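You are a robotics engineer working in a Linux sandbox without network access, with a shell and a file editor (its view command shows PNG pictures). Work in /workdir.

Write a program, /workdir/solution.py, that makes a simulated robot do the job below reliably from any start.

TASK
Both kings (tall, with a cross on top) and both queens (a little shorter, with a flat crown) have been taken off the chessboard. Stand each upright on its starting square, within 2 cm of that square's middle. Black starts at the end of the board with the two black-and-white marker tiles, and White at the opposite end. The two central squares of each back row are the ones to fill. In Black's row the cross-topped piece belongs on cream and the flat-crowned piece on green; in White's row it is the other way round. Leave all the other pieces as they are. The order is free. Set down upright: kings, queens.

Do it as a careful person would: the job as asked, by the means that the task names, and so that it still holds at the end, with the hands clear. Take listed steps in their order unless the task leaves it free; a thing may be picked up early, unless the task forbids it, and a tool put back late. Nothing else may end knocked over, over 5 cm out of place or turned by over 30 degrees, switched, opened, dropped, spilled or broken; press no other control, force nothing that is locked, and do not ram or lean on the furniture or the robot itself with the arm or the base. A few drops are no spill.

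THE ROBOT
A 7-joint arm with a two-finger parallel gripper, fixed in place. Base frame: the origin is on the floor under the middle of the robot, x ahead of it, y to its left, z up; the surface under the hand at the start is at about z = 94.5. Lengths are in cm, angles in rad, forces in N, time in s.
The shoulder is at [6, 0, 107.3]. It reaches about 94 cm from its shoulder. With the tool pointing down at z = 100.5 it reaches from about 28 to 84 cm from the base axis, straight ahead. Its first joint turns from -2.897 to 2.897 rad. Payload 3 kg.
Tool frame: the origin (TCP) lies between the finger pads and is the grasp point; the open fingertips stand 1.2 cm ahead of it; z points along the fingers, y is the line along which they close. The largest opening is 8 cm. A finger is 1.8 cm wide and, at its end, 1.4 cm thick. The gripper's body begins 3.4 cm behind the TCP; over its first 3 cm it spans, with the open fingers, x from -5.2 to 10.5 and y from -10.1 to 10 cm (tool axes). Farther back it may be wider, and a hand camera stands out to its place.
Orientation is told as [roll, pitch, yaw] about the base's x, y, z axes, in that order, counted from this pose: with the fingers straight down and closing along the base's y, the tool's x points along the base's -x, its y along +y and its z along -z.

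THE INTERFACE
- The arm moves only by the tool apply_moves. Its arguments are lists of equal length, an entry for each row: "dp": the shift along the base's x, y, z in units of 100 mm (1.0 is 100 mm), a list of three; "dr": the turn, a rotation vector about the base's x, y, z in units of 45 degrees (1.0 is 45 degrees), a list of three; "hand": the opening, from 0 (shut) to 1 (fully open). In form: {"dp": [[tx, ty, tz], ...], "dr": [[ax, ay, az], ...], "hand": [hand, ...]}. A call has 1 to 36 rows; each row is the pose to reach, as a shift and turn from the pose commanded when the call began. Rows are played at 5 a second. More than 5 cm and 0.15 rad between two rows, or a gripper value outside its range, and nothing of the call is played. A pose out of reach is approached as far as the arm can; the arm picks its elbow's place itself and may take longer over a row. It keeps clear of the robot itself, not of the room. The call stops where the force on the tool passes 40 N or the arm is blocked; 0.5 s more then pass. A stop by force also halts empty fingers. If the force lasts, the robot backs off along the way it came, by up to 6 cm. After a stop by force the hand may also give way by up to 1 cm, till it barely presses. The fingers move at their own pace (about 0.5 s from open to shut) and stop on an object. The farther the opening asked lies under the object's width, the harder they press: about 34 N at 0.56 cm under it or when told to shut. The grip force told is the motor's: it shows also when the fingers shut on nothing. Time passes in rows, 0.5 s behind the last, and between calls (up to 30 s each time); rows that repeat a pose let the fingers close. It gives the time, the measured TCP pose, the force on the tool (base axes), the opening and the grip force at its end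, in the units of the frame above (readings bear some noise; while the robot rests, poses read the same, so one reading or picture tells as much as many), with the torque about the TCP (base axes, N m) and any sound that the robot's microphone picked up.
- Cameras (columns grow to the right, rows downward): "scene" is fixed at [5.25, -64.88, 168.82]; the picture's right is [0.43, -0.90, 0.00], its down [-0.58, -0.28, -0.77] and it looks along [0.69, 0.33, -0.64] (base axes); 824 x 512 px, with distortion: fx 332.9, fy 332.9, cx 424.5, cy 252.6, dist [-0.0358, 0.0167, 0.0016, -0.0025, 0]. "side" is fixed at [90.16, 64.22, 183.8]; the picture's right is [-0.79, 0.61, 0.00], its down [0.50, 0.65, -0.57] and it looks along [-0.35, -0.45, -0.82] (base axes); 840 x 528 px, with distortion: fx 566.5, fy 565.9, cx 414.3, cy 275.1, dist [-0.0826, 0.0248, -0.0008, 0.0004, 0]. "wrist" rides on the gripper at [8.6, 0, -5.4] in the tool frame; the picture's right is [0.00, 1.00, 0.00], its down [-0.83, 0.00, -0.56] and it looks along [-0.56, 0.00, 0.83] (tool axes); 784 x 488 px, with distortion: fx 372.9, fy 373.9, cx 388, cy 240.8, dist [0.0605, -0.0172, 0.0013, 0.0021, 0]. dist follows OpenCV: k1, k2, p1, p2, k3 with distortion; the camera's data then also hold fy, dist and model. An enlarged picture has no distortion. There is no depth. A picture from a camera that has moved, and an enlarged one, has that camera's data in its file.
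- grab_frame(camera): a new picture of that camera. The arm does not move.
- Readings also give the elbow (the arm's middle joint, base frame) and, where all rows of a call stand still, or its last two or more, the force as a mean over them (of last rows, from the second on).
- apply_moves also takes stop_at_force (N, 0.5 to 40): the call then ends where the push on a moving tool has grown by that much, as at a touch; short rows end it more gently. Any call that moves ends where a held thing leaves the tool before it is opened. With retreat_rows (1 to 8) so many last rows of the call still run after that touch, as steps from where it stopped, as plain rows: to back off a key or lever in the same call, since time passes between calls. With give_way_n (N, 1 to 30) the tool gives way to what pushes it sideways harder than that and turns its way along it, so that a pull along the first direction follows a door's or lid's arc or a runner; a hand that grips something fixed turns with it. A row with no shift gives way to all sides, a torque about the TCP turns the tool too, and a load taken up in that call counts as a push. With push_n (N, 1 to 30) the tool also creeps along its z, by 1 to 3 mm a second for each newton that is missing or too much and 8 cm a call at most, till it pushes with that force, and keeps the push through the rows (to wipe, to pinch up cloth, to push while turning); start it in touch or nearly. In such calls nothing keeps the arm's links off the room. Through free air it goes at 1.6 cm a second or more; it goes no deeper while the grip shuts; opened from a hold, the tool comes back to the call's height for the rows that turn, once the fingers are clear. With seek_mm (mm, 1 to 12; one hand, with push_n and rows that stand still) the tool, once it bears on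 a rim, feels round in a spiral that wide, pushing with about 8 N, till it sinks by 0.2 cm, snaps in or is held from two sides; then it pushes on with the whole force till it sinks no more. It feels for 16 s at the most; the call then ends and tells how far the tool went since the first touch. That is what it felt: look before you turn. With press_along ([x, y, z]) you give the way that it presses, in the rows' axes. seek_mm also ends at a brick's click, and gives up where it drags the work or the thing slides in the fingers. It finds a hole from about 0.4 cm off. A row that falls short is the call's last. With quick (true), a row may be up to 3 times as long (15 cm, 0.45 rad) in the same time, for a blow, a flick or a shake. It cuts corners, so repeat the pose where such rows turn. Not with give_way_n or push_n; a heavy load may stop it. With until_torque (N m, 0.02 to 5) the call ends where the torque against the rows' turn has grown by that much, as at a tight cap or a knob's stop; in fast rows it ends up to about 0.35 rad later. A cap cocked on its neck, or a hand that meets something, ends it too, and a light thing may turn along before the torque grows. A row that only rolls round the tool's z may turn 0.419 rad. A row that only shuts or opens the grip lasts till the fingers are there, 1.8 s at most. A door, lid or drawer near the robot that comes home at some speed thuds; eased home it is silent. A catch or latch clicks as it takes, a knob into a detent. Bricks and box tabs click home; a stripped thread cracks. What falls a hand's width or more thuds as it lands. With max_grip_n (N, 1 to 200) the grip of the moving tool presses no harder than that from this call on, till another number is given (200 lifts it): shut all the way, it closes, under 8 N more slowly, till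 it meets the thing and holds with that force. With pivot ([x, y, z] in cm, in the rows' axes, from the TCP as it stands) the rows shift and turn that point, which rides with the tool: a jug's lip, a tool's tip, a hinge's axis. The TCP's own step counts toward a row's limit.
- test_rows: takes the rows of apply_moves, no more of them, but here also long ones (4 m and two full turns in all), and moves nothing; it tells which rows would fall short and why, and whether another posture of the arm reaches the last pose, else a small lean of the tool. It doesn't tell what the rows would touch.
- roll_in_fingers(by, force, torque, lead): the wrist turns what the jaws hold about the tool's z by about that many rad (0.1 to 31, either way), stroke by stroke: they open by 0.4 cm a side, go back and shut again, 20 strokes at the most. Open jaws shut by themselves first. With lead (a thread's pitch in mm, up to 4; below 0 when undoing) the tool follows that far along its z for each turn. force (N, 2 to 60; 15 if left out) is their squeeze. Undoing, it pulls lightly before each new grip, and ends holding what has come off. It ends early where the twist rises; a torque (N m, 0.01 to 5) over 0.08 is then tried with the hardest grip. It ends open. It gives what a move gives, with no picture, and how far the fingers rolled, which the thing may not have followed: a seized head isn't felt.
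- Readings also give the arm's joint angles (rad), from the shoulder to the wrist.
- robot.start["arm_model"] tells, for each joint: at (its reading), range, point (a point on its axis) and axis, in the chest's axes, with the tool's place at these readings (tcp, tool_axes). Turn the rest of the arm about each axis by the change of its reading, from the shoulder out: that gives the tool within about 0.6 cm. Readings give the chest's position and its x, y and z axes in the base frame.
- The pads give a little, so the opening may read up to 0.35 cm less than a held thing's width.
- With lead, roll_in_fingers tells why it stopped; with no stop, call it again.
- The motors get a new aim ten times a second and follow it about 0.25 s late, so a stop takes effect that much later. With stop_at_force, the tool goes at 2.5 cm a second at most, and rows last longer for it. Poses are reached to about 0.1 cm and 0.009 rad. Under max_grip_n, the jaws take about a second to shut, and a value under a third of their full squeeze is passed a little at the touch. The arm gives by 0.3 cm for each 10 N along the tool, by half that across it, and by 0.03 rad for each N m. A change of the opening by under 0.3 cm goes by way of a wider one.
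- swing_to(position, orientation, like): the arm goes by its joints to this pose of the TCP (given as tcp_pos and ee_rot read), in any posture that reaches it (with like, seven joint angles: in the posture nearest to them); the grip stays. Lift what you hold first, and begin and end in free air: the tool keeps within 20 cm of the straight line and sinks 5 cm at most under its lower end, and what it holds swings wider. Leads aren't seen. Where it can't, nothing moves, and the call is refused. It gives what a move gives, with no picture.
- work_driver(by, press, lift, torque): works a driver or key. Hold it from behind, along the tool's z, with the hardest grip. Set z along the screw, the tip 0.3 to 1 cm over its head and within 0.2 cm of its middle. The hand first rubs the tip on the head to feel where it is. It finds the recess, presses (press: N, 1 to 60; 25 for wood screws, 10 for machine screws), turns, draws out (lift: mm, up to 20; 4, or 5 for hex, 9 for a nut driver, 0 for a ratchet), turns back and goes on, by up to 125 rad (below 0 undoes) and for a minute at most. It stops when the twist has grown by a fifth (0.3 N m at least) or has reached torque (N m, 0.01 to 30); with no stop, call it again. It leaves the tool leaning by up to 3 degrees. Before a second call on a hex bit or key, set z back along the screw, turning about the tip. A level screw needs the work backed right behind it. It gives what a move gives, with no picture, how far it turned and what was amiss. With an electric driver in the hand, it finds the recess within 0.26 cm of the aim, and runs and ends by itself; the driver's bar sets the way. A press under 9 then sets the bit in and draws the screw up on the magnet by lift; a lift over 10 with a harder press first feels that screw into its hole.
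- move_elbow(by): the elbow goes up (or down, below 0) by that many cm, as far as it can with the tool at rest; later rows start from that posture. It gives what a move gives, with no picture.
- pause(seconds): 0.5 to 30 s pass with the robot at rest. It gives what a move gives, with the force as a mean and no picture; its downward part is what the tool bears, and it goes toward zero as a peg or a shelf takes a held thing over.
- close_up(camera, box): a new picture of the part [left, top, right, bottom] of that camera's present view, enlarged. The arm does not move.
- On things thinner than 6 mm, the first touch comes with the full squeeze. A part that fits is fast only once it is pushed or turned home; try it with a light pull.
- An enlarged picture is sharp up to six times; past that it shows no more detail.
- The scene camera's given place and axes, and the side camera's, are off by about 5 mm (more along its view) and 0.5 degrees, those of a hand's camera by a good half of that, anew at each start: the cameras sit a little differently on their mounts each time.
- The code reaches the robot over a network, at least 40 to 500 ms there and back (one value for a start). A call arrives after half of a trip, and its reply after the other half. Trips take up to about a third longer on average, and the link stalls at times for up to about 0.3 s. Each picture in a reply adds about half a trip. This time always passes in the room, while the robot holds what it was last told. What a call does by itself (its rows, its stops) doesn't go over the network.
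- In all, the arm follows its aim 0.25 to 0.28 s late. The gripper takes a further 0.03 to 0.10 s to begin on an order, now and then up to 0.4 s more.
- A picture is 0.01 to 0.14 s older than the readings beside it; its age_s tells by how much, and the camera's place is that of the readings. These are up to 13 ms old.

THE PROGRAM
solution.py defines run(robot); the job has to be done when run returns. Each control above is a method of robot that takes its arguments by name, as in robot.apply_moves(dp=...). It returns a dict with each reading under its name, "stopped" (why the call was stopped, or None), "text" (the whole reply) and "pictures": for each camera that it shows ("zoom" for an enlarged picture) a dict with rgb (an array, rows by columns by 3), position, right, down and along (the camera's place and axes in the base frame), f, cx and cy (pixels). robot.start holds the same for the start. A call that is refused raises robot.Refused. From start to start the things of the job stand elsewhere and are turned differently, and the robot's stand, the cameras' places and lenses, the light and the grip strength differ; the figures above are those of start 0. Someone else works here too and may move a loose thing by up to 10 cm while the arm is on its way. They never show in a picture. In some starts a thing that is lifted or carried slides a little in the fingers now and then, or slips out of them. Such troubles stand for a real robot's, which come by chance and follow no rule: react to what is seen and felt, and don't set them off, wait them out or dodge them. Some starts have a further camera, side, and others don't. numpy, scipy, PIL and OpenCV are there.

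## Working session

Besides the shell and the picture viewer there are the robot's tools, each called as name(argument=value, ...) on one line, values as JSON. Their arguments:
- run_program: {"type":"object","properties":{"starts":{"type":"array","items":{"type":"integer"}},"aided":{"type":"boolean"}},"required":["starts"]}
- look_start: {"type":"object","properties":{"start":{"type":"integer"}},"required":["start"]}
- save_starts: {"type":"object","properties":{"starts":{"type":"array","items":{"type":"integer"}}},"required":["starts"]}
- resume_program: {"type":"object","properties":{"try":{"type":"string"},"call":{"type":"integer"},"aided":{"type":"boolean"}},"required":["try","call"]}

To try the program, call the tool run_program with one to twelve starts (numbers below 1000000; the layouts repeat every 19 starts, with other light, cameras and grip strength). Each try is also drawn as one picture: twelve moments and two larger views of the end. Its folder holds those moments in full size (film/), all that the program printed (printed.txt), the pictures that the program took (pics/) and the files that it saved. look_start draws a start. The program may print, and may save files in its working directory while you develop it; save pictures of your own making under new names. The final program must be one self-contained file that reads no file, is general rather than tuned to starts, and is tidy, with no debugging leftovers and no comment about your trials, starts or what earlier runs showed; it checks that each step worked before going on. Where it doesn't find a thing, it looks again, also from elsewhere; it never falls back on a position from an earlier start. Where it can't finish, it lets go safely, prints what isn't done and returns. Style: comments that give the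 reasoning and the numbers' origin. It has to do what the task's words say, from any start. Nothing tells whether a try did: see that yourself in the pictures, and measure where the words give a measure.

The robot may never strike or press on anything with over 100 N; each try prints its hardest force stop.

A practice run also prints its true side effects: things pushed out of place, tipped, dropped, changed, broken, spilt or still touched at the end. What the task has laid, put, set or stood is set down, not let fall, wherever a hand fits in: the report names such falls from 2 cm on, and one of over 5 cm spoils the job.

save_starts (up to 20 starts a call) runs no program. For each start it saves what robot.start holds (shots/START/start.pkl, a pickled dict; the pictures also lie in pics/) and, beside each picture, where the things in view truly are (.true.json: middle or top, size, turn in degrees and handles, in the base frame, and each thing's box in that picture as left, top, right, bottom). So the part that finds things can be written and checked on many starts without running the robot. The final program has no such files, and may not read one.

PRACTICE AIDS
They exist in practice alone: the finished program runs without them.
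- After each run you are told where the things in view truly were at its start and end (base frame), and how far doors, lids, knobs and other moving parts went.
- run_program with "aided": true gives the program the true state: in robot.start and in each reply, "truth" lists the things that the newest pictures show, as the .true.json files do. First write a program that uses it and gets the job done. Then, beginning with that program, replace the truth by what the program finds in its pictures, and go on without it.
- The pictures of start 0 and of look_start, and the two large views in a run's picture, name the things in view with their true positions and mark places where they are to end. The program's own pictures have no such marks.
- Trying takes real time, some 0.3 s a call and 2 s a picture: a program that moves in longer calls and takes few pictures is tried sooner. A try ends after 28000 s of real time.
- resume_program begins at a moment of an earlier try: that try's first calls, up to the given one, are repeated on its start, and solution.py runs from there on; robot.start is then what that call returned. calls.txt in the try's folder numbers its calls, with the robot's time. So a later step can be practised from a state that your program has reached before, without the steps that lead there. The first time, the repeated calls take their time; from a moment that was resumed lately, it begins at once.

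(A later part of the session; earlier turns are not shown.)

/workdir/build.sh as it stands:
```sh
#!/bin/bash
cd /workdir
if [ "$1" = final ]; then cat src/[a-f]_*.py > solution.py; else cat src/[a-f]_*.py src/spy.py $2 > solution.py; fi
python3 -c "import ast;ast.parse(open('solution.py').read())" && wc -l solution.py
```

```bash
cd /workdir && cat src/d_plan.py src/e_arm.py
```

```text
# ---------------------------------------------------------------------------------------------
# Planning
# ---------------------------------------------------------------------------------------------
# The fingers' opening: on the table 0.9 to each side of the widest head, and between the pieces
# on the board just 0.55 to each side of the piece's own.
OPENING, NARROW_OPENING = 4.0, {"king": 2.9, "queen": 3.3}
CARRY_RISE = BOARD_RISE + 12.0  # a carried foot above the table: 2.3 over a king on the board
HOP_RISE = 0.8                  # the same for a hop, a short move over bare table
ENOUGH_ROOM = 1.5               # more than this is no safer: the hand is placed to about 0.2
REGRIP_COST = 0.3               # what a second grip must gain, in cm of room
# A grip is the pads' height along the piece and the hand's lean (degrees) from its axis.  At the
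# lowest heights the pads hold the collar, the head's flare rests on their upper edge, and the
# hand's body (3.4 behind them) just clears the tallest piece.
GRIP_HEIGHTS = {"king": (6.7, 7.2, 7.9), "queen": (6.8, 7.2, 7.95)}
# Leaning adds reach, but the pads' edge then slopes and the head can slide off it.  So a piece
# is carried to the board upright where that can be done, if need be after a hop.
LEANS = (-20, -10, 0, 10, 20, 25, 30, 35, 40, 45, 50, 55, 60)
LEAN_COST = 0.6
# A lying piece is taken by its stem or under its head and stood up with the hand nearly level.
# Between -50 and 70 degrees the hand would touch the table at the taking.  The last grips
# can't stand it up, but reach farther, for a hop; past 115 the hand would touch its foot.
RAISING_GRIPS = [*itertools.product((5.2, 6.7), (70, 75, 80, 85)), (6.7, -50)]
LYING_GRIPS = RAISING_GRIPS + [(5.2, 95), (5.2, 115), (5.2, -90), (5.2, -60)]
# The hand may come to it askew by so many degrees: the closing pads turn it into line.  For that
# they open wider: at 45 degrees the stem and the pads' own width take up 3.5.
SKEWS, WIDE_OPENING = (-45, -25, 0, 25, 45), 5.0


@dataclass
class Way:
    """One way for the hand to come to a piece.  Its path has four points: at carrying height,
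    just above the pieces' tops, nearly there, and at the grip."""
    grip: tuple
    opening: float
    axes: np.ndarray
    path: np.ndarray
    worth: float        # its room in cm, less what speaks against it

    def shifted(self, by):
        return replace(self, path=self.path + by)


def hand_poses(piece, board, grips):
    """For the grips on this piece from all sides: the grips, the sides that the camera faces,
    the hand's leans from the vertical, the places of the pads, and the skews."""
    if piece.standing:
        grips = grips or itertools.product(GRIP_HEIGHTS[piece.kind], LEANS)
        # A hand that leans far can only point away from the robot.
        grid = np.array([(height, lean, side) for height, lean in grips for side in
                         (range(-180, 180, 15) if lean < 20 else range(-48, 49, 8))], float)
        return (grid[:, :2], bearing(piece.foot) + np.radians(grid[:, 2]), np.radians(grid[:, 1]),
                piece.point(grid[:, :1]), np.zeros(len(grid)))
    grid = np.array([(*grip, skew) for grip in grips or LYING_GRIPS for skew in SKEWS], float)
    side = np.sign(grid[:, 1])      # 1 where the camera is over the head, -1 over the foot
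    at, skew = piece.point(grid[:, :1]), np.radians(grid[:, 2])
    at[:, 2] = board.table_z + 1.75     # leaves the fingertips 0.3 over the table
    return (grid[:, :2], np.arctan2(side * piece.axis[1], side * piece.axis[0]) + skew,
            np.radians(grid[:, 1]) - side * (np.pi / 2 + LYING_DIP), at, skew)


class Ways:
    """All ways that the arm can reach for a piece where it is, or where it is to be.  With `hop`
    they also have to carry it by that shift and leave it there."""

    def __init__(self, piece, board, grips=None, hop=None):
        grips, facing, lean, at, skew = hand_poses(piece, board, grips)
        # Between the pieces on the board the way is straight up.  On the table a leaning hand
        # also draws back as it rises, since the arm reaches less far up there.
        on_board = board.under(piece.foot)
        back = heading(facing) * np.sin(lean)[:, None] * (0 if on_board else 8)
        self.opening = (NARROW_OPENING[piece.kind] if on_board else
                        OPENING if piece.standing else WIDE_OPENING)
        top = np.c_[at[:, :2], board.table_z + CARRY_RISE + grips[:, 0]]
        path = np.stack([top - back, at + 5.5 * UP - 0.4 * back, at + HOP_RISE * UP, at], 1)
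        if hop is not None:
            between = path[:, 2:3] + np.linspace(0, 1, 6)[1:-1, None] * hop
            path = np.concatenate([path, between, path[:, ::-1] + hop], 1)
        axes, self.stops = tool_axes(facing, lean), path.shape[1]
        joints, found = solve_arm(path, np.repeat(axes, self.stops, 0))
        keep = found.reshape(-1, self.stops).all(1)
        self.grips, self.axes, self.path = grips[keep], axes[keep], path[keep, :4]
        self.feet = (path - at[:, None] + piece.foot)[keep]
        joints = joints.reshape(-1, self.stops, 7)[keep]
        self.joints = joints.reshape(-1, 7)
        self.fixed_room = self.least(np.minimum(
            room_from_ground(self.joints, self.opening, board) + (0 if piece.standing else 1),
            room_from_balls(self.joints, self.opening, board.balls())))
        # What speaks against a way, in cm of room: a leaning or skewed hand, a high grip, a
        # stretched elbow, and a wrist turned far from the middle of its range.
        self.cost = ((0.6 * np.abs(lean) + LEAN_COST * on_board * (lean != 0) + np.abs(skew))[keep]
                     + 1.5 * np.maximum(self.grips[:, 0] - GRIP_HEIGHTS[piece.kind][0], 0)
                     + np.maximum(0.8 - joints[:, :, 3].min(1), 0)
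                     + 0.04 * np.abs(joints[:, 3, 6] + 0.8))
        self.rooms = {}

    def least(self, gaps):
        """For each way, the least of the gaps at its stops."""
        return gaps.reshape(-1, self.stops).min(1)

    def room_from(self, other):
        """Each way's least gap from another king or queen."""
        key = (other.kind, *other.foot, *other.axis)
        if key not in self.rooms:
            balls = other.balls()
            gaps = self.least(room_from_balls(self.joints, self.opening, balls))
            # The held piece's foot travels the path too.  It is 1.6 wide, but needs 1 less of
            # room than the hand, since neighbours on the board stand as close as that.
            feet = np.concatenate([self.feet, (self.feet[:, 1:] + self.feet[:, :-1]) / 2], 1)
            passing = np.linalg.norm(feet[:, :, None] + 0.6 * UP - balls[:, :3], axis=-1)
            self.rooms[key] = np.minimum(gaps, (passing - balls[:, 3]).min((1, 2)) - 0.6)
        return self.rooms[key]

    def best(self, others, failed=(), clutter=()):
        """For each grip its best way, with these kings and queens about.  Ways like one that
        has failed count for less, so that a new attempt differs; so do ways that pass through
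        the `clutter`, balls where something may be."""
        room = np.min([self.fixed_room] + [self.room_from(other) for other in others], 0)
        worth = np.minimum(room, ENOUGH_ROOM) + 0.03 * np.minimum(room, 5) - self.cost
        worth += np.minimum(self.least(room_from_balls(self.joints, self.opening, clutter)), 0)
        for way in failed:
            worth -= 0.3 * ((np.linalg.norm(self.path[:, 3] - way.path[3], axis=1) < 1.5)
                            & (np.linalg.norm(self.axes - way.axes, axis=(1, 2)) < 0.5))
        best = {}
        for i in np.argsort(-worth):
            if room[i] > 0:
                grip = tuple(self.grips[i])
                best.setdefault(grip, Way(grip, self.opening, self.axes[i], self.path[i], worth[i]))
        return best


def top_worth(ways):
    return max((way.worth for way in ways.values()), default=-np.inf)


def best_pair(takes, puts):
    """The worth and the ways of the best transfer.  Both ways have the same grip, so the piece
    arrives upright; the worse of the two counts, and their sum settles ties."""
    pairs = [(takes[grip], puts[grip]) for grip in takes if grip in puts]
    worths = [min(a.worth, b.worth) + 0.01 * (a.worth + b.worth) for a, b in pairs]
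    return (max(worths), *pairs[np.argmax(worths)]) if pairs else (-np.inf, None, None)


def choose_order(sources, targets, pieces, board):
    """The pieces that have ways in `sources`, in the order whose tightest steps are roomiest."""
    at_home = {p: replace(p, foot=board.home(p), axis=UP) for p in sources}

    @functools.cache
    def tightness(piece, done):
        others = [at_home[p] if p in done else p for p in pieces if p is not piece]
        return sum(np.exp(-2 * max(top_worth(ways[piece].best(others)), -5))
                   for ways in (sources, targets))

    def cost(order):
        # Among orders that are as good, near pieces go first and so leave the arm's way.
        return sum(tightness(p, frozenset(order[:i])) - 1e-4 * i * reach(p.foot)
                   for i, p in enumerate(order))

    return min(itertools.permutations(sources), key=cost)


def looks_bare(points, views):
    """For each point, whether a view shows no edges within 4 cm of it.  A thing that is there
    shows some in every view; so does, for points on the table, a seam or the board's plate."""
    disc = np.vstack([r * heading(np.arange(24) * np.pi / 12) for r in np.arange(0.5, 4.1, 0.25)])
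    bare = np.zeros(points.shape[:-1], bool)
    for view in views:
        edges, seen = view.sample(view.edges, points.reshape(-1, 1, 3) + disc)
        smooth = (np.linalg.norm(edges, axis=-1) > 0.3).mean(1) < 0.03
        bare |= (seen.all(1) & smooth).reshape(bare.shape)
    return bare


def free_spots(piece, others, board, stands, views):
    """Spots on the table where a piece may be put down for a new grip, each with whether it can
    hop there: one for each distance from the robot, hops and near spots first.  Also balls over
    the rest of the table, 8 high, for the clock and the tray are up to 6.5."""
    middle = piece.point(4.3) * [1, 1, 0] + board.table_z * UP
    radii = np.arange(24, 100, 4)[:, None]
    spots = SHOULDER + radii[..., None] * heading(bearing(middle) + np.arange(-12, 13) * 4 / radii)
    spots[..., 2] = board.table_z
    bare, raised = looks_bare(spots, views), spots + 5.5 * UP

    def near(places, distance):
        offsets = spots[..., None, :2] - np.reshape(places, (-1, 3))[:, :2]
        return (np.linalg.norm(offsets, axis=-1) < distance).any(-1)

    # Near where pieces have been, the edges were their own; those that are there now are known.
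    taken = [other.point(4.3) for other in others]
    known = near([middle, *stands], 8)
    blocked = spots[~(bare | known) | near(taken, 4)]
    clutter = raised[~(bare | known | looks_bare(raised, views))]
    ways = middle + np.linspace(0, 1, 12)[:, None] * (spots - middle)[..., None, :]
    hop = np.array([(np.linalg.norm(ring[..., None, :] - blocked, axis=-1) > 2.9).all((1, 2))
                    for ring in ways]) & (board.distance(ways).min(-1) > 3)
    # The table is sure to be there between the board and the `stands` where pieces were found.
    sure = np.vstack([middle, *stands, *board.to_base(*(FRAME * CORNERS[::2, :2].T))])
    hull = cv2.convexHull(sure[:, :2].astype(np.float32))
    outside = np.array([[max(-cv2.pointPolygonTest(hull, spot[:2].tolist(), True), 0)
                         for spot in ring] for ring in spots])
    free = (bare & (outside < 7) & (board.distance(spots) > 8) & ~near(taken, 10) & ~near(middle, 5)
            & (radii >= 36) & (radii <= 72))        # there an upright hand reaches with ease
    cost = 0.1 * outside + 0.02 * np.linalg.norm(spots - middle, axis=-1) - hop
    best = [at for at in enumerate(np.where(free, cost, np.inf).argmin(1)) if free[at]]
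    return ([(spots[at], hop[at]) for at in sorted(best, key=lambda at: cost[at])],
            np.c_[clutter, np.full(len(clutter), 2.5)])


def favourites(ways):
    return sorted(ways, key=lambda grip: -ways[grip].worth)[:13]


def regrips(piece, takes, puts, others, board, spots, clutter):
    """Transfers to the spots, for a new grip there: the worth of each with what follows it, the
    piece as it will rest, and the ways to take it and to put it (None for a hop)."""
    for spot, hop in spots:
        there = replace(piece, foot=spot, axis=UP)
        onward = best_pair(Ways(there, board, favourites(puts)).best(others), puts)[0]
        if hop and piece.standing:
            hops = Ways(piece, board, favourites(takes), spot - piece.foot).best(others)
            worth, take, _ = best_pair(hops, hops)
            yield min(worth, onward), there, take, None
        # To stand a piece up, the forearm comes down to 2 to 11 cm over the table.
        low = () if piece.standing else clutter
        rests = Ways(there, board, favourites(takes)).best(others, clutter=low)
        worth, take, put = best_pair(takes, rests)
        yield min(worth, onward) - LEAN_COST / 2, there, take, put
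    # Last, a lying piece may hop as it lies, to where the hand can stand it up.
    for spot, hop in spots:
        if hop and not piece.standing:
            there = replace(piece, foot=piece.foot + (spot - piece.point(4.3)) * [1, 1, 0])
            hops = Ways(piece, board, None, there.foot - piece.foot).best(others)
            worth, take, _ = best_pair(hops, hops)
            onward = top_worth(Ways(there, board, RAISING_GRIPS).best(others))
            yield min(worth, onward) - 10, there, take, None


def choose_transfer(piece, takes, puts, others, board, spots, clutter):
    """The piece as it is to rest next, with the ways to take it and to put it there: on its
    square, or on a spot if two grips do clearly better than one.  None if there is no way."""
    if not takes or not puts:
        return None
    worth, take, put = best_pair(takes, puts)
    plan = take and (replace(piece, foot=board.home(piece), axis=UP), take, put)
    enough = min(top_worth(takes), top_worth(puts)) - REGRIP_COST - 0.1
    options = regrips(piece, takes, puts, others, board, spots, clutter)
    while worth < enough and (option := next(options, None)):
        if option[0] - REGRIP_COST > worth:
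            worth, plan = option[0] - REGRIP_COST, option[1:]
    return plan


# The hand camera's place in the tool's axes, and how far it looks aside from the fingers.
CAMERA_PLACE = np.array([8.6, 0.0, -5.4])
CAMERA_ASIDE = np.radians(34)
SAFE_HEIGHT = 22        # above the table: well over the tallest thing on it, a box of 16 cm


def choose_look(targets, side, rise, distance, balls=np.zeros((0, 4)), earlier=()):
    """The tool pose that shows the hand camera the target points, or None.  It comes as near as
    it can to the wished side (degrees; 0 is from the robot), rise and distance while it stays
    high, keeps the balls out of the line of sight and differs from the `earlier` views."""
    target = np.mean(targets, 0)
    grid = np.array(list(itertools.product(np.radians(np.arange(-180, 180, 15)),
                                           np.radians([-20, -10, 0, 10, 20]), (0, 5, 10, 15))))
    sides = bearing(target) + np.radians(180 + side) + grid[:, 0]
    rises = np.radians(rise) + grid[:, 1]
    sight = np.cos(rises)[:, None] * heading(sides) + np.sin(rises)[:, None] * UP
    axes = tool_axes(sides, rises + CAMERA_ASIDE - np.pi / 2)
    positions = target + (distance + grid[:, 2:]) * sight - axes @ CAMERA_PLACE
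    joints, found = solve_arm(positions, axes)
    cost = np.abs(grid) @ [0.5, 2.0, 0.05] + np.maximum(0.8 - joints[:, 3], 0)
    for point in targets:
        offsets = balls[:, :3] - point
        aside = np.linalg.norm(np.cross(sight[:, None], offsets), axis=-1) - balls[:, 3]
        cost += 2 * ((aside < 0.6) & (sight @ offsets.T > 0)).any(1) / len(targets)
    for view in earlier:
        cost += 3 * (sight @ unit(view.position - target) > np.cos(np.radians(30)))
    cost[~found | (lowest(joints) < SAFE_HEIGHT)] = np.inf
    best = np.argmin(cost)
    return (positions[best], axes[best]) if np.isfinite(cost[best]) else None


# ---------------------------------------------------------------------------------------------
# Moving
# ---------------------------------------------------------------------------------------------
# Ample for a chess piece.  Squeezed with 20 N or more, a collar can dig into a pad and cling.
GRIP_FORCE = 12


class Setback(Exception):
    """A step didn't go as planned; the job looks again and plans anew."""


class Unreachable(Setback):
    """The arm can't make a move, and has touched nothing in trying."""


class Arm:
    """The robot's controls in terms of tool poses, with the newest readings."""

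    def __init__(self, robot):
        self.robot = robot
        self.opening = min(robot.start["gripper_width"], 8.0)
        self._read(robot.start)
        self.aim = self.position, self.axes

    def _read(self, reply):
        self.position = np.array(reply["tcp_pos"], float)
        self.axes = Rotation.from_euler("xyz", reply["ee_rot"]).as_matrix() @ TOOL_DOWN
        self.joints = np.array(reply["joint angles"], float)
        self.width = reply["gripper_width"]

    def _call(self, control, goal, **arguments):
        """Runs a control that is to end at the goal pose.  Returns why it didn't, or None."""
        try:
            reply = control(**arguments)
        except self.robot.Refused as refusal:
            raise Unreachable(f"a move was refused ({refusal})") from refusal
        self._read(reply)
        off = np.linalg.norm(self.position - goal[0])
        # Rows count from the commanded pose: the one asked for, unless the call was cut short.
        short = reply["stopped"] or "out of reach" in reply["text"] or off > 0.8
        self.aim = (self.position, self.axes) if short else goal
        return reply["stopped"] or ("it fell short" if off > 1.5 else None)

    def _play(self, positions, axes, **options):
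        """Plays the poses as rows, 36 to a call."""
        for first in range(0, len(positions), 36):
            rows = slice(first, first + 36)
            shifts = (positions[rows] - self.aim[0]) / 10
            turns = Rotation.from_matrix(axes[rows] @ self.aim[1].T).as_rotvec() / (np.pi / 4)
            stopped = self._call(self.robot.apply_moves, (positions[rows][-1], axes[rows][-1]),
                                 dp=shifts.tolist(), dr=turns.tolist(),
                                 hand=[self.opening / 8] * len(shifts), **options)
            if stopped:
                return stopped
        return None

    def move(self, points, axes=None, step=2.0, **options):
        """Goes straight from point to point, `step` cm a row at most, and turns on the way.
        Returns why it ended early, or None."""
        corners = np.vstack([self.aim[0], points])
        axes = self.aim[1] if axes is None else axes
        twist = Rotation.from_matrix(axes @ self.aim[1].T).as_rotvec()
        legs = [np.linspace(a, b, int(np.linalg.norm(b - a) / step) + 2)[1:]
                for a, b in zip(corners, corners[1:])]
        line = np.vstack([corners[:1], *legs])
        count = max(len(line) - 1, int(np.linalg.norm(twist) / 0.1) + 1)
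        share = np.arange(1, count + 1) / count
        positions = np.stack([np.interp(share, np.linspace(0, 1, len(line)), c) for c in line.T], 1)
        return self._play(positions, turn(share[:, None] * twist) @ self.aim[1], **options)

    def must_move(self, points, axes=None, step=2.0, **options):
        stopped = self.move(points, axes, step, **options)
        if stopped:
            raise Setback(f"a move ended early ({stopped})")

    def settle(self, position):
        """Takes out the 0.1 to 0.4 cm that the arm is left off by after a longer move."""
        for _ in range(2):
            error = position - self.position
            if np.linalg.norm(error) > 0.12:
                self.must_move([self.aim[0] + error])
                self.aim = position, self.aim[1]

    def set_fingers(self, opening):
        """Three rows and the rest behind them outlast the fingers' lag and travel."""
        self.opening = opening
        for _ in range(2):      # a call may be cut short by news of an earlier slip
            if not self._play(np.tile(self.aim[0], (3, 1)), np.tile(self.aim[1], (3, 1, 1)),
                              max_grip_n=GRIP_FORCE):
                break

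    @property
    def holding(self):
        """The pieces are between 0.4 (a king's cross) and 3.2 (foot) wide; empty fingers read 0."""
        return self.opening == 0 and 0.15 < self.width < 3.3

    def travel(self, position, axes):
        """Goes by the joints to a pose in free air.  A long swing may stray or be refused, so
        the big joints go 0.9 rad at a time.  Where the hand would sag on the way, the shoulder
        lifts it and the wrist keeps it from tilting."""
        (goal,), (found,) = solve_arm(position, axes)
        if not found:
            raise Unreachable("a pose is out of reach")
        legs = int(np.abs(goal - self.joints)[:4].max() / 0.9) + 1
        for lift in (0, 0.1, 0.2, 0.3, 0.45):
            stops = np.linspace(self.joints, goal, max(legs, 3 if lift else 1) + 1)
            between = stops[1:-1]
            raised = np.minimum(lift, between[:, 1] - farthest_back(between[:, 0]))
            between[:, 1] -= raised
            between[:, 5] = np.minimum(between[:, 5] + raised, JOINT_MAX[5])
            heights = lowest(np.linspace(stops[:-1], stops[1:], 7, axis=1).reshape(-1, 7))
            if heights.min() > min(heights[0], heights[-1], SAFE_HEIGHT) - 0.5:
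                break
        for joints in stops[1:]:
            self._swing(joints)

    def _swing(self, joints, halvings=2):
        """Swings to a posture.  If that is refused, it goes in halves, which stray less."""
        tool = link_frames(joints)[0, 6]
        angles = Rotation.from_matrix(tool[:3, :3] @ TOOL_DOWN).as_euler("xyz")
        try:
            stopped = self._call(self.robot.swing_to, (tool[:3, 3], tool[:3, :3]),
                                 position=tool[:3, 3].tolist(), orientation=angles.tolist(),
                                 like=joints.tolist())
        except Unreachable:
            if not halvings:
                raise
            for stop in ((self.joints + joints) / 2, joints):
                self._swing(stop, halvings - 1)
            return
        if stopped:
            raise Setback(f"a swing ended early ({stopped})")
```

```bash
cd /workdir && cat src/f_job.py src/spy.py
```

```text
# ---------------------------------------------------------------------------------------------
# The job
# ---------------------------------------------------------------------------------------------
ROYALS = [f"{colour} {kind}" for colour in ("white", "black") for kind in PROFILE]
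ROUNDS = 24             # a job without setbacks takes five to eight
NEAR_ENOUGH = 1.2       # from a square's middle: 2 are allowed, and pictures tell it to 0.5
# Rings of survey poses: reach, height, the camera's side (degrees from the outer side) and lean.
# The camera looks past the fingers, so two rings look outward and the last one inward.
SURVEY_RINGS = [(36, 134, 180, 0), (64, 130, 180, -5), (56, 130, 0, 0)]
# Each survey is turned by some degrees, so that it sees apart what the others had in a line.
SURVEY_TURNS = (0, 18, -18, 9, -9, 27, -27)


class Job:
    def __init__(self, robot):
        self.robot, self.arm = robot, Arm(robot)
        self.mount = np.zeros(6)    # the hand camera's error on its mount
        self.board, self.board_sure = None, False
        self.surveys, self.survey_views = 0, []
        self.pieces = {}            # by name: the pieces, as they were last seen
        self.lost = {}              # by name: those that were no longer there
        self.stands = []            # where pieces were found standing on the table
        self.targets = {}           # by name: the ways to the pieces' squares
        self.failed = []            # ways that ended in a setback
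        self.may_hop = True         # till a hop meets something that the pictures didn't show
        self.way = None             # the way that the hand has gone down, if any
        self.held = None            # the held piece, in the tool's axes
        self.origin = None          # where its foot was, and the way there

    def missing(self):
        return [name for name in ROYALS if name not in self.pieces]

    def at_home(self, piece):
        return piece.standing and np.linalg.norm(piece.foot - self.board.home(piece)) < NEAR_ENOUGH

    def note(self, piece):
        self.pieces[piece.name] = piece
        self.lost.pop(piece.name, None)

    def lose(self, piece):
        self.pieces.pop(piece.name, None)
        self.lost[piece.name] = piece

    # ----- Looking ---------------------------------------------------------------------------
    def picture(self):
        view = View(self.robot.grab_frame(camera="wrist")["pictures"]["wrist"], self.arm)
        view.remount(self.mount)
        return view

    def look(self, *wish):
        """A list with the view that comes nearest to the wish; empty if the arm can't give one."""
        pose = choose_look(*wish)
        if pose is None:
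            return []
        try:
            self.arm.travel(*pose)
        except Unreachable:
            return []
        return [self.picture()]

    def look_at(self, piece, earlier):
        """A further view.  A standing piece shows its outline from the side, a lying one from
        above."""
        others = [p for p in self.pieces.values() if not piece.overlaps(p)]
        balls = np.vstack([self.board.balls()] + [p.balls() for p in others])
        targets = piece.point(np.array([[1.0], [3.5], [6.0], [8.0]]))
        rise = 48 if piece.standing else 70
        return self.look(targets, 70 * len(earlier), rise, 31, balls, earlier)

    def survey(self):
        """Views of all the table within reach, from high above."""
        arm, views = self.arm, []
        turned = SURVEY_TURNS[self.surveys % len(SURVEY_TURNS)]
        angles = np.radians(np.array([-54, -18, 18, 54]) + turned)
        self.surveys += 1
        for radius, height, side, lean in SURVEY_RINGS:
            for angle in angles if bearing(arm.position) < 0 else angles[::-1]:
                position = np.r_[(SHOULDER + radius * heading(angle))[:2], height]
                arm.travel(position, tool_axes(angle + np.radians(side), np.radians(lean)))
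                views.append(self.picture())
        self.survey_views = views
        return list(views)

    def find_board(self):
        """Measures the board and returns the views taken for that."""
        views = self.survey()
        board = locate_board(views)
        if board is None:
            raise Setback("the board isn't in sight")
        # Three close views from different sides, so that each bare square shows in one of them.
        for side, rise, distance in ((0, 62, 36), (-90, 75, 34), (180, 95, 34)):
            views += self.look([board.middle], side, rise, distance)
        fitted = measure_board(views, board)
        board = fitted and read_board(views, fitted[0])
        if board is None:
            raise Setback("the board's squares or marker tiles couldn't be made out")
        for piece in list(self.pieces.values()):
            if self.at_home(piece):     # if the board has been moved, what stood on it went along
                self.note(replace(piece, foot=board.home(piece)))
        self.board, self.board_sure, self.mount, self.targets = board, True, fitted[1], {}
        return views

    def examine(self, guess):
        """Looks at a guess from two sides and notes the piece, if it is one.  Real pieces score
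        0.57 or more; seams and grooves stay under 0.45 upright and under 0.58 lying."""
        views = self.look_at(guess, [])
        if not views or (piece := identify(guess, views)).score < 0.35:
            return
        views += self.look_at(piece, views)
        piece = identify(piece, views)
        twin = replace(piece, kind="king" if piece.kind == "queen" else "queen")
        if not piece.standing and twin.name in self.lost and piece.name not in self.lost:
            piece = fit_resting(twin, views)    # lying, the two kinds look much alike
        rival = self.pieces.get(piece.name)
        if piece.score > max(0.5 if piece.standing else 0.58, rival.score if rival else 0):
            self.note(piece)
            if piece.standing:
                self.stands.append(piece.foot)

    def search(self, views):
        """Examines what the views suggest while pieces are missing, standing ones first."""
        for scan in (scan_standing, scan_lying):
            if not views or not self.missing():
                return
            for guess in scan(views, self.board):
                if self.missing() and not any(guess.overlaps(p) for p in self.pieces.values()):
                    self.examine(guess)

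    def find_pieces(self, views):
        """A lost piece is sought round its last place first, then all over the table."""
        for piece, side in itertools.product(list(self.lost.values()), (0, 120, 240)):
            views += self.look([piece.foot], side, 62, 40)
        self.search(views)
        for _ in range(2):
            if self.missing() and self.surveys < len(SURVEY_TURNS):
                self.search(self.survey())

    def confirm(self, piece):
        """Checks that the piece is where it is thought to be, and notes where exactly.  A bare
        square among other pieces may score 0.47 in one view, but not 0.42 in several."""
        views = []
        for needed in (0.52, 0.42, 0.42):
            views += self.look_at(piece, views)
            if views and (seen := fit_resting(piece, views)).score > needed:
                self.note(seen)
                return True
        self.lose(piece)
        return False

    # ----- Handling --------------------------------------------------------------------------
    def take(self, piece, way):
        """Goes down to the piece and closes the fingers on it."""
        arm = self.arm
        arm.travel(way.path[0], way.axes)
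        self.way, arm.opening = way, way.opening
        arm.must_move(way.path[1:2], way.axes)
        # Someone may have moved it meanwhile.  From here it scores 0.56 or more, its empty place
        # 0.32 at the most, and it is located to 0.3 cm.
        seen = fit_resting(piece, [self.picture()])
        shift = (seen.point(way.grip[0]) - piece.point(way.grip[0])) * [1, 1, 0]
        if seen.score < 0.42 or np.linalg.norm(shift) > 1.0:
            raise Setback(f"the {piece.name} isn't where it was seen")
        self.way = way = way.shifted(shift)
        touched = arm.move(way.path[1:], step=1.0, stop_at_force=4)
        if np.linalg.norm(arm.position - way.path[3]) > 0.7:
            raise Setback(f"the hand didn't get to the {piece.name} ({touched})")
        arm.settle(arm.position + 0.2 * UP if touched else way.path[3])
        arm.set_fingers(0)
        if not arm.holding:
            raise Setback(f"the fingers missed the {piece.name}")
        # The fingers bring the piece to the middle between them.
        height, lean = way.grip[0], np.radians(way.grip[1])
        gripped = (seen.point(height) - arm.position) @ arm.axes * [1, 0, 1]
        axis = np.array([np.sin(lean), 0, -np.cos(lean)])
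        self.held = replace(seen, foot=gripped - height * axis, axis=axis)
        self.origin = seen.foot, way

    def check_hold(self):
        if not self.arm.holding:
            raise Setback(f"the {self.held.name} slipped out")

    def hop(self, target):
        """Carries the piece just taken low over the table, and leaves it at the target."""
        arm, above = self.arm, self.way.path[2]
        shift = (target - self.origin[0]) * [1, 1, 0]
        stopped = arm.move([above, above + shift], step=1.0, stop_at_force=4)
        self.way = self.way.shifted((arm.aim[0] - above) * [1, 1, 0])
        self.check_hold()
        if stopped:
            self.may_hop = False
            raise Setback(f"the {self.held.name} met something ({stopped})")
        self.set_down()

    def put(self, target, way):
        """Carries the held piece over all others, and leaves it with its foot at the target."""
        arm = self.arm
        self.rise()
        self.check_hold()
        arm.travel(way.path[0], way.axes)
        self.check_hold()
        view = self.picture()
        if self.board_sure and self.board.under(target):
            self.board_sure = board_in_place(view, self.board)
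            if not self.board_sure:
                raise Setback("the board isn't where it was seen")
        held = replace(self.held, foot=arm.position + arm.axes @ self.held.foot,
                       axis=arm.axes @ self.held.axis)
        seen = fit_held(held, view, arm)
        end = target - way.axes @ self.held.foot
        # If the piece hangs askew, its foot and the fingers share the error, since both have to
        # pass between the neighbours.  How far it has slid down is left to the touch.
        if seen.score > 0.45:
            end -= (seen.foot - held.foot) * [0.5, 0.5, 0]
        self.way = way = way.shifted(end - way.path[3])
        arm.settle(way.path[0])
        self.set_down(arm.move(way.path[1:3], way.axes, step=1.5, stop_at_force=4))

    def set_down(self, stopped=None):
        """Lowers the held piece the last bit, unless that has been `stopped` already, and leaves
        it.  A stop comes 0.25 s late; at 0.4 cm/s that adds 3 N, too little to tip the piece."""
        arm, end = self.arm, self.way.path[3]
        stopped = stopped or arm.move([end - 1.2 * UP], step=0.08, stop_at_force=2)
        self.check_hold()
        # A piece that has slid in the fingers touches early, by 4 if it hangs by its very top.
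        # On the board, a touch more than 2 early is rather one on a neighbour.
        early = 2 if self.board.under(end) else 4.2
        if not stopped or "force" not in stopped or np.linalg.norm(arm.position - end) > early:
            raise Setback(f"the {self.held.name} didn't come to rest ({stopped})")
        self.release()

    def release(self):
        self.arm.set_fingers(self.way.opening if self.way else OPENING)
        self.held = None
        self.rise()

    def rise(self):
        """Leaves by the way that the hand came down, if it did, up to carrying height."""
        if self.way:
            path = self.way.path[::-1]
            above = path[path[:, 2] > self.arm.position[2] + 0.5]
            if len(above):
                self.arm.must_move(above, step=1.5)
            self.way = None

    def recover(self):
        """After a setback: puts back what is held and brings the hand up into free air."""
        arm, board = self.arm, self.board
        if self.held and arm.holding:
            self.put(*self.origin)
        elif self.held:
            # It has slipped out, and may stand under the hand.
            foot = np.r_[arm.position[:2], board.table_z + BOARD_RISE * board.under(arm.position)]
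            piece = replace(self.held, foot=foot, axis=UP)
            self.lose(piece)
            self.release()
            self.confirm(piece)
        elif self.way:
            self.release()

    def let_go(self):
        """The last resort: lowers what is held where it is till it touches, and leaves it."""
        arm, top = self.arm, self.arm.position
        arm.move([np.r_[top[:2], TABLE_Z]], step=0.3, stop_at_force=3)
        arm.set_fingers(OPENING)
        arm.move([top + 6 * UP])

    # ----- The whole -------------------------------------------------------------------------
    def plan(self):
        """The next piece, as it is and as it is to rest, and the ways to take and to put it."""
        board = self.board
        # A lost piece may still be there unseen, so its place is kept clear of too.
        pieces = [*self.pieces.values(), *self.lost.values()]
        sources = {p: Ways(p, board) for p in self.pieces.values() if not self.at_home(p)}
        for piece in sources:
            if piece.name not in self.targets:
                placed = replace(piece, foot=board.home(piece), axis=UP)
                self.targets[piece.name] = Ways(placed, board)
        targets = {p: self.targets[p.name] for p in sources}
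        for piece in choose_order(sources, targets, pieces, board):
            others = [p for p in pieces if p is not piece]
            takes, puts = (ways[piece].best(others, self.failed) for ways in (sources, targets))
            spots, clutter = free_spots(piece, others, board, self.stands, self.survey_views)
            spots = [(spot, hop and self.may_hop) for spot, hop in spots]
            plan = choose_transfer(piece, takes, puts, others, board, spots, clutter)
            if plan:
                return piece, *plan
        return None

    def step(self):
        """Looks, and moves one piece.  Returns whether another round is called for."""
        views = [] if self.board_sure else self.find_board()
        for piece in list(self.pieces.values()):
            if not self.at_home(piece):
                self.confirm(piece)
        self.find_pieces(views)
        plan = self.plan()
        if plan is None:
            # The last look: a piece may have been disturbed after it was set down.
            placed = [p for p in self.pieces.values() if self.at_home(p)]
            return not all([self.confirm(p) and self.at_home(self.pieces[p.name]) for p in placed])
        piece, goal, take, put = plan
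        try:
            self.take(piece, take)
            if put:
                self.put(goal.foot, put)
            else:
                self.hop(goal.foot)
        except Setback:
            self.failed += [take, put] if self.held and put else [take]
            raise
        self.note(goal)
        if self.at_home(goal):
            self.confirm(goal)
        return True

    def work(self):
        arm = self.arm
        # 130 is well above all things; the first swing begins from there.
        arm.move([np.r_[arm.position[:2], max(arm.position[2], 130)]], step=4)
        for round_ in range(ROUNDS + 1):
            try:
                self.recover()
                if round_ == ROUNDS or not self.step():
                    break
            except Setback as setback:
                print(f"Setback: {setback}.")
        if arm.holding:
            self.let_go()
        for name in ROYALS:
            if name not in self.pieces:
                print(f"Not done: the {name} wasn't found.")
            elif not self.at_home(self.pieces[name]):
                print(f"Not done: the {name} isn't on its square.")


def run(robot):
    Job(robot).work()


# ======== development harness (not part of the final program) ========
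import pickle, time, builtins
_log=open('log.txt','w')
def log(*a): _log.write(' '.join(map(str,a))+'\n'); _log.flush()
def print(*a): log('PRINT',*a); builtins.print(*a)
def r1(x): return np.round(np.asarray(x,float),1).tolist()
KEYS=('time','tcp_pos','ee_rot','wrist_force','torque','gripper_width','finger_force','joint angles','elbow','chest position','chest axes','mean force',"joints allow a turn about the tool's z of")
class Spy:
    def __init__(s,robot): s.r=robot; s.start=robot.start; s.Refused=robot.Refused; s.truth=robot.start.get('truth',[]); s.last=robot.start; s.n=0; s.prev=None; s.pic=None
    def royals(s): return [t for t in s.truth if t['name'] in('chess king','chess queen')]
    def __getattr__(s,name):
        def call(**kw):
            try: r=getattr(s.r,name)(**kw)
            except s.Refused as e: log('REFUSED',name,kw,'from',s.last['joint angles'],s.last['tcp_pos'],e); raise
            s.n+=1
            if 'truth' in r: s.truth=r['truth']
            if name=='grab_frame': s.pic=r['pictures']['wrist']
            if 'tcp_pos' in r:
                s.last=r
                extra=[l for l in r['text'].split('\n') if l.split(':')[0] not in KEYS and not l.startswith(('hardest press','stops so far')) and 'changed by as much' not in l]
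                if extra: log('     !',s.n,name,r['time'],r['tcp_pos'],'w',r['gripper_width'],extra)
            R=s.royals()
            if len(R)==4:
                if s.prev:
                    for a,b in zip(s.prev,R):
                        d=np.subtract(b['centre'],a['centre'])
                        near=min(np.linalg.norm(np.subtract(b['centre'],s.last['tcp_pos'])),np.linalg.norm(np.subtract(a['centre'],s.tcp)))
                        if np.linalg.norm(d)>0.5 and (near>6 or b['tilt']>20): log('   MOVED',s.n,name,s.last['time'],b['name'],a['centre'],'->',b['centre'],'tilt',b['tilt'],'tcp',s.tcp,s.last['tcp_pos'])
                s.prev=R; s.tcp=s.last['tcp_pos']
            return r
        return call
class DevJob(Job):
    shots=0; tag='x'
    def true(s,point):
        R=s.robot.royals()
        if not R: return ''
        t=min(R,key=lambda t:np.linalg.norm(np.array(t['centre'])-point))
        return f"[true {t['name'][6:]} d={r1(np.array(t['centre'])-point)} tilt {t['tilt']}]"
    def desc(s,p): return f"{p.name} {r1(p.foot)} {'' if p.standing else 'lying '+str(r1(p.axis))} s={p.score:.2f} "+s.true(p.point(4.85 if p.kind=='king' else 4.3))
    def at(s): return f"#{s.robot.n} t={s.robot.last['time']}"
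    def picture(s):
        v=super().picture(); p=dict(s.robot.pic); p['rgb']=cv2.imencode('.jpg',p['rgb'],[cv2.IMWRITE_JPEG_QUALITY,97])[1]; a=s.arm
        pickle.dump(dict(pic=p,truth=s.robot.truth,position=a.position,axes=a.axes,width=a.width,joints=a.joints,mount=s.mount,board=s.board and vars(s.board)),open(f's{s.shots:03d}_{s.tag}.pkl','wb')); s.shots+=1
        return v
    def survey(s): s.tag='survey'; log('survey',s.at()); r=super().survey(); s.tag='board'; return r
    def find_board(s):
        r=super().find_board(); log('board',r1(s.board.middle),r1(np.degrees(s.board.yaw)),len(s.board.empty),s.at()); return r
    def find_pieces(s,v): s.tag='local'; return super().find_pieces(v)
    def examine(s,g):
        s.tag='examine'; old=dict(s.pieces); n=s.shots; super().examine(g)
        log(f'  examine s{n}',r1(g.foot),'' if g.standing else 'lying',f'{g.score:.2f} ->',*[s.desc(p) for k,p in s.pieces.items() if old.get(k) is not p])
    def confirm(s,p):
        s.tag='confirm'; n=s.shots; ok=super().confirm(p)
        log(f'  confirm s{n} x{s.shots-n}',s.desc(s.pieces[p.name]) if ok else 'LOST '+s.desc(p)); return ok
    def plan(s):
        t=time.process_time(); r=super().plan()
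        if r: log('PLAN',r[0].name,r1(reach(r[0].foot)),'->' if r[3] else 'HOP',r1(r[1].foot),r1(reach(r[1].foot)),r1(r[2].grip),r1([r[2].worth,(r[3] or r[2]).worth]),f'{time.process_time()-t:.1f}s',s.at())
        else: log('PLAN none',s.at())
        return r
    def take(s,p,w):
        s.tag='near'; super().take(p,w); log('  taken w',s.arm.width,s.true(s.arm.position+s.arm.axes@(s.held.point(4.85 if p.kind=='king' else 4.3))),s.at())
    def put(s,t,w): s.tag='hover'; super().put(t,w); log('  put',s.true(t+4.5*UP),s.at())
    def hop(s,t): super().hop(t); log('  hopped',s.true(t+4.5*UP),s.at())
    def release(s):
        log('  release at',s.way and r1(s.arm.position-s.way.path[3]),'w',s.arm.width,'F',s.robot.last['wrist_force'],s.true(s.arm.position-2.5*UP)); super().release()
def run(robot):
    job=DevJob(Spy(robot)); job.work(); log('END',job.at(),job.shots)
```

```bash
cd /workdir && ./build.sh final && ls runs | tail -30 && ls runs/037_start1902 && sed -n 148,162p runs/037_start1902/calls.txt | cut -c1-260 && cat runs/037_start1902/printed.txt
```

```text
1432 solution.py
031_start310
031_start311
031_start312
031_start313
032_start310
033_start6
034_start310
035_start2
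036_start314
036_start315
036_start316
036_start317
036_start318
036_start319
036_start320
036_start321
036_start322
036_start608
037_start1901
037_start1902
037_start1904
037_start1905
037_start1907
037_start1908
037_start1911
037_start1913
037_start1915
037_start1918
038_start1905
038_start3
calls.txt
film
film.png
pics
printed.txt
solution.py
148 317.9 s grab_frame
149 321.4 s swing_to
150 323.2 s apply_moves
151 323.4 s grab_frame
152 326.7 s apply_moves
153 327.6 s apply_moves
154 330.4 s apply_moves
155 333.5 s apply_moves
156 335.8 s swing_to
157 337.2 s apply_moves
158 339.0 s swing_to
159 339.1 s grab_frame
160 342.2 s swing_to
161 342.4 s grab_frame
162 345.9 s swing_to
Setback: a swing ended early (the held thing left the tool; the commanded pose is now the measured one).
Not done: the black king wasn't found.
```

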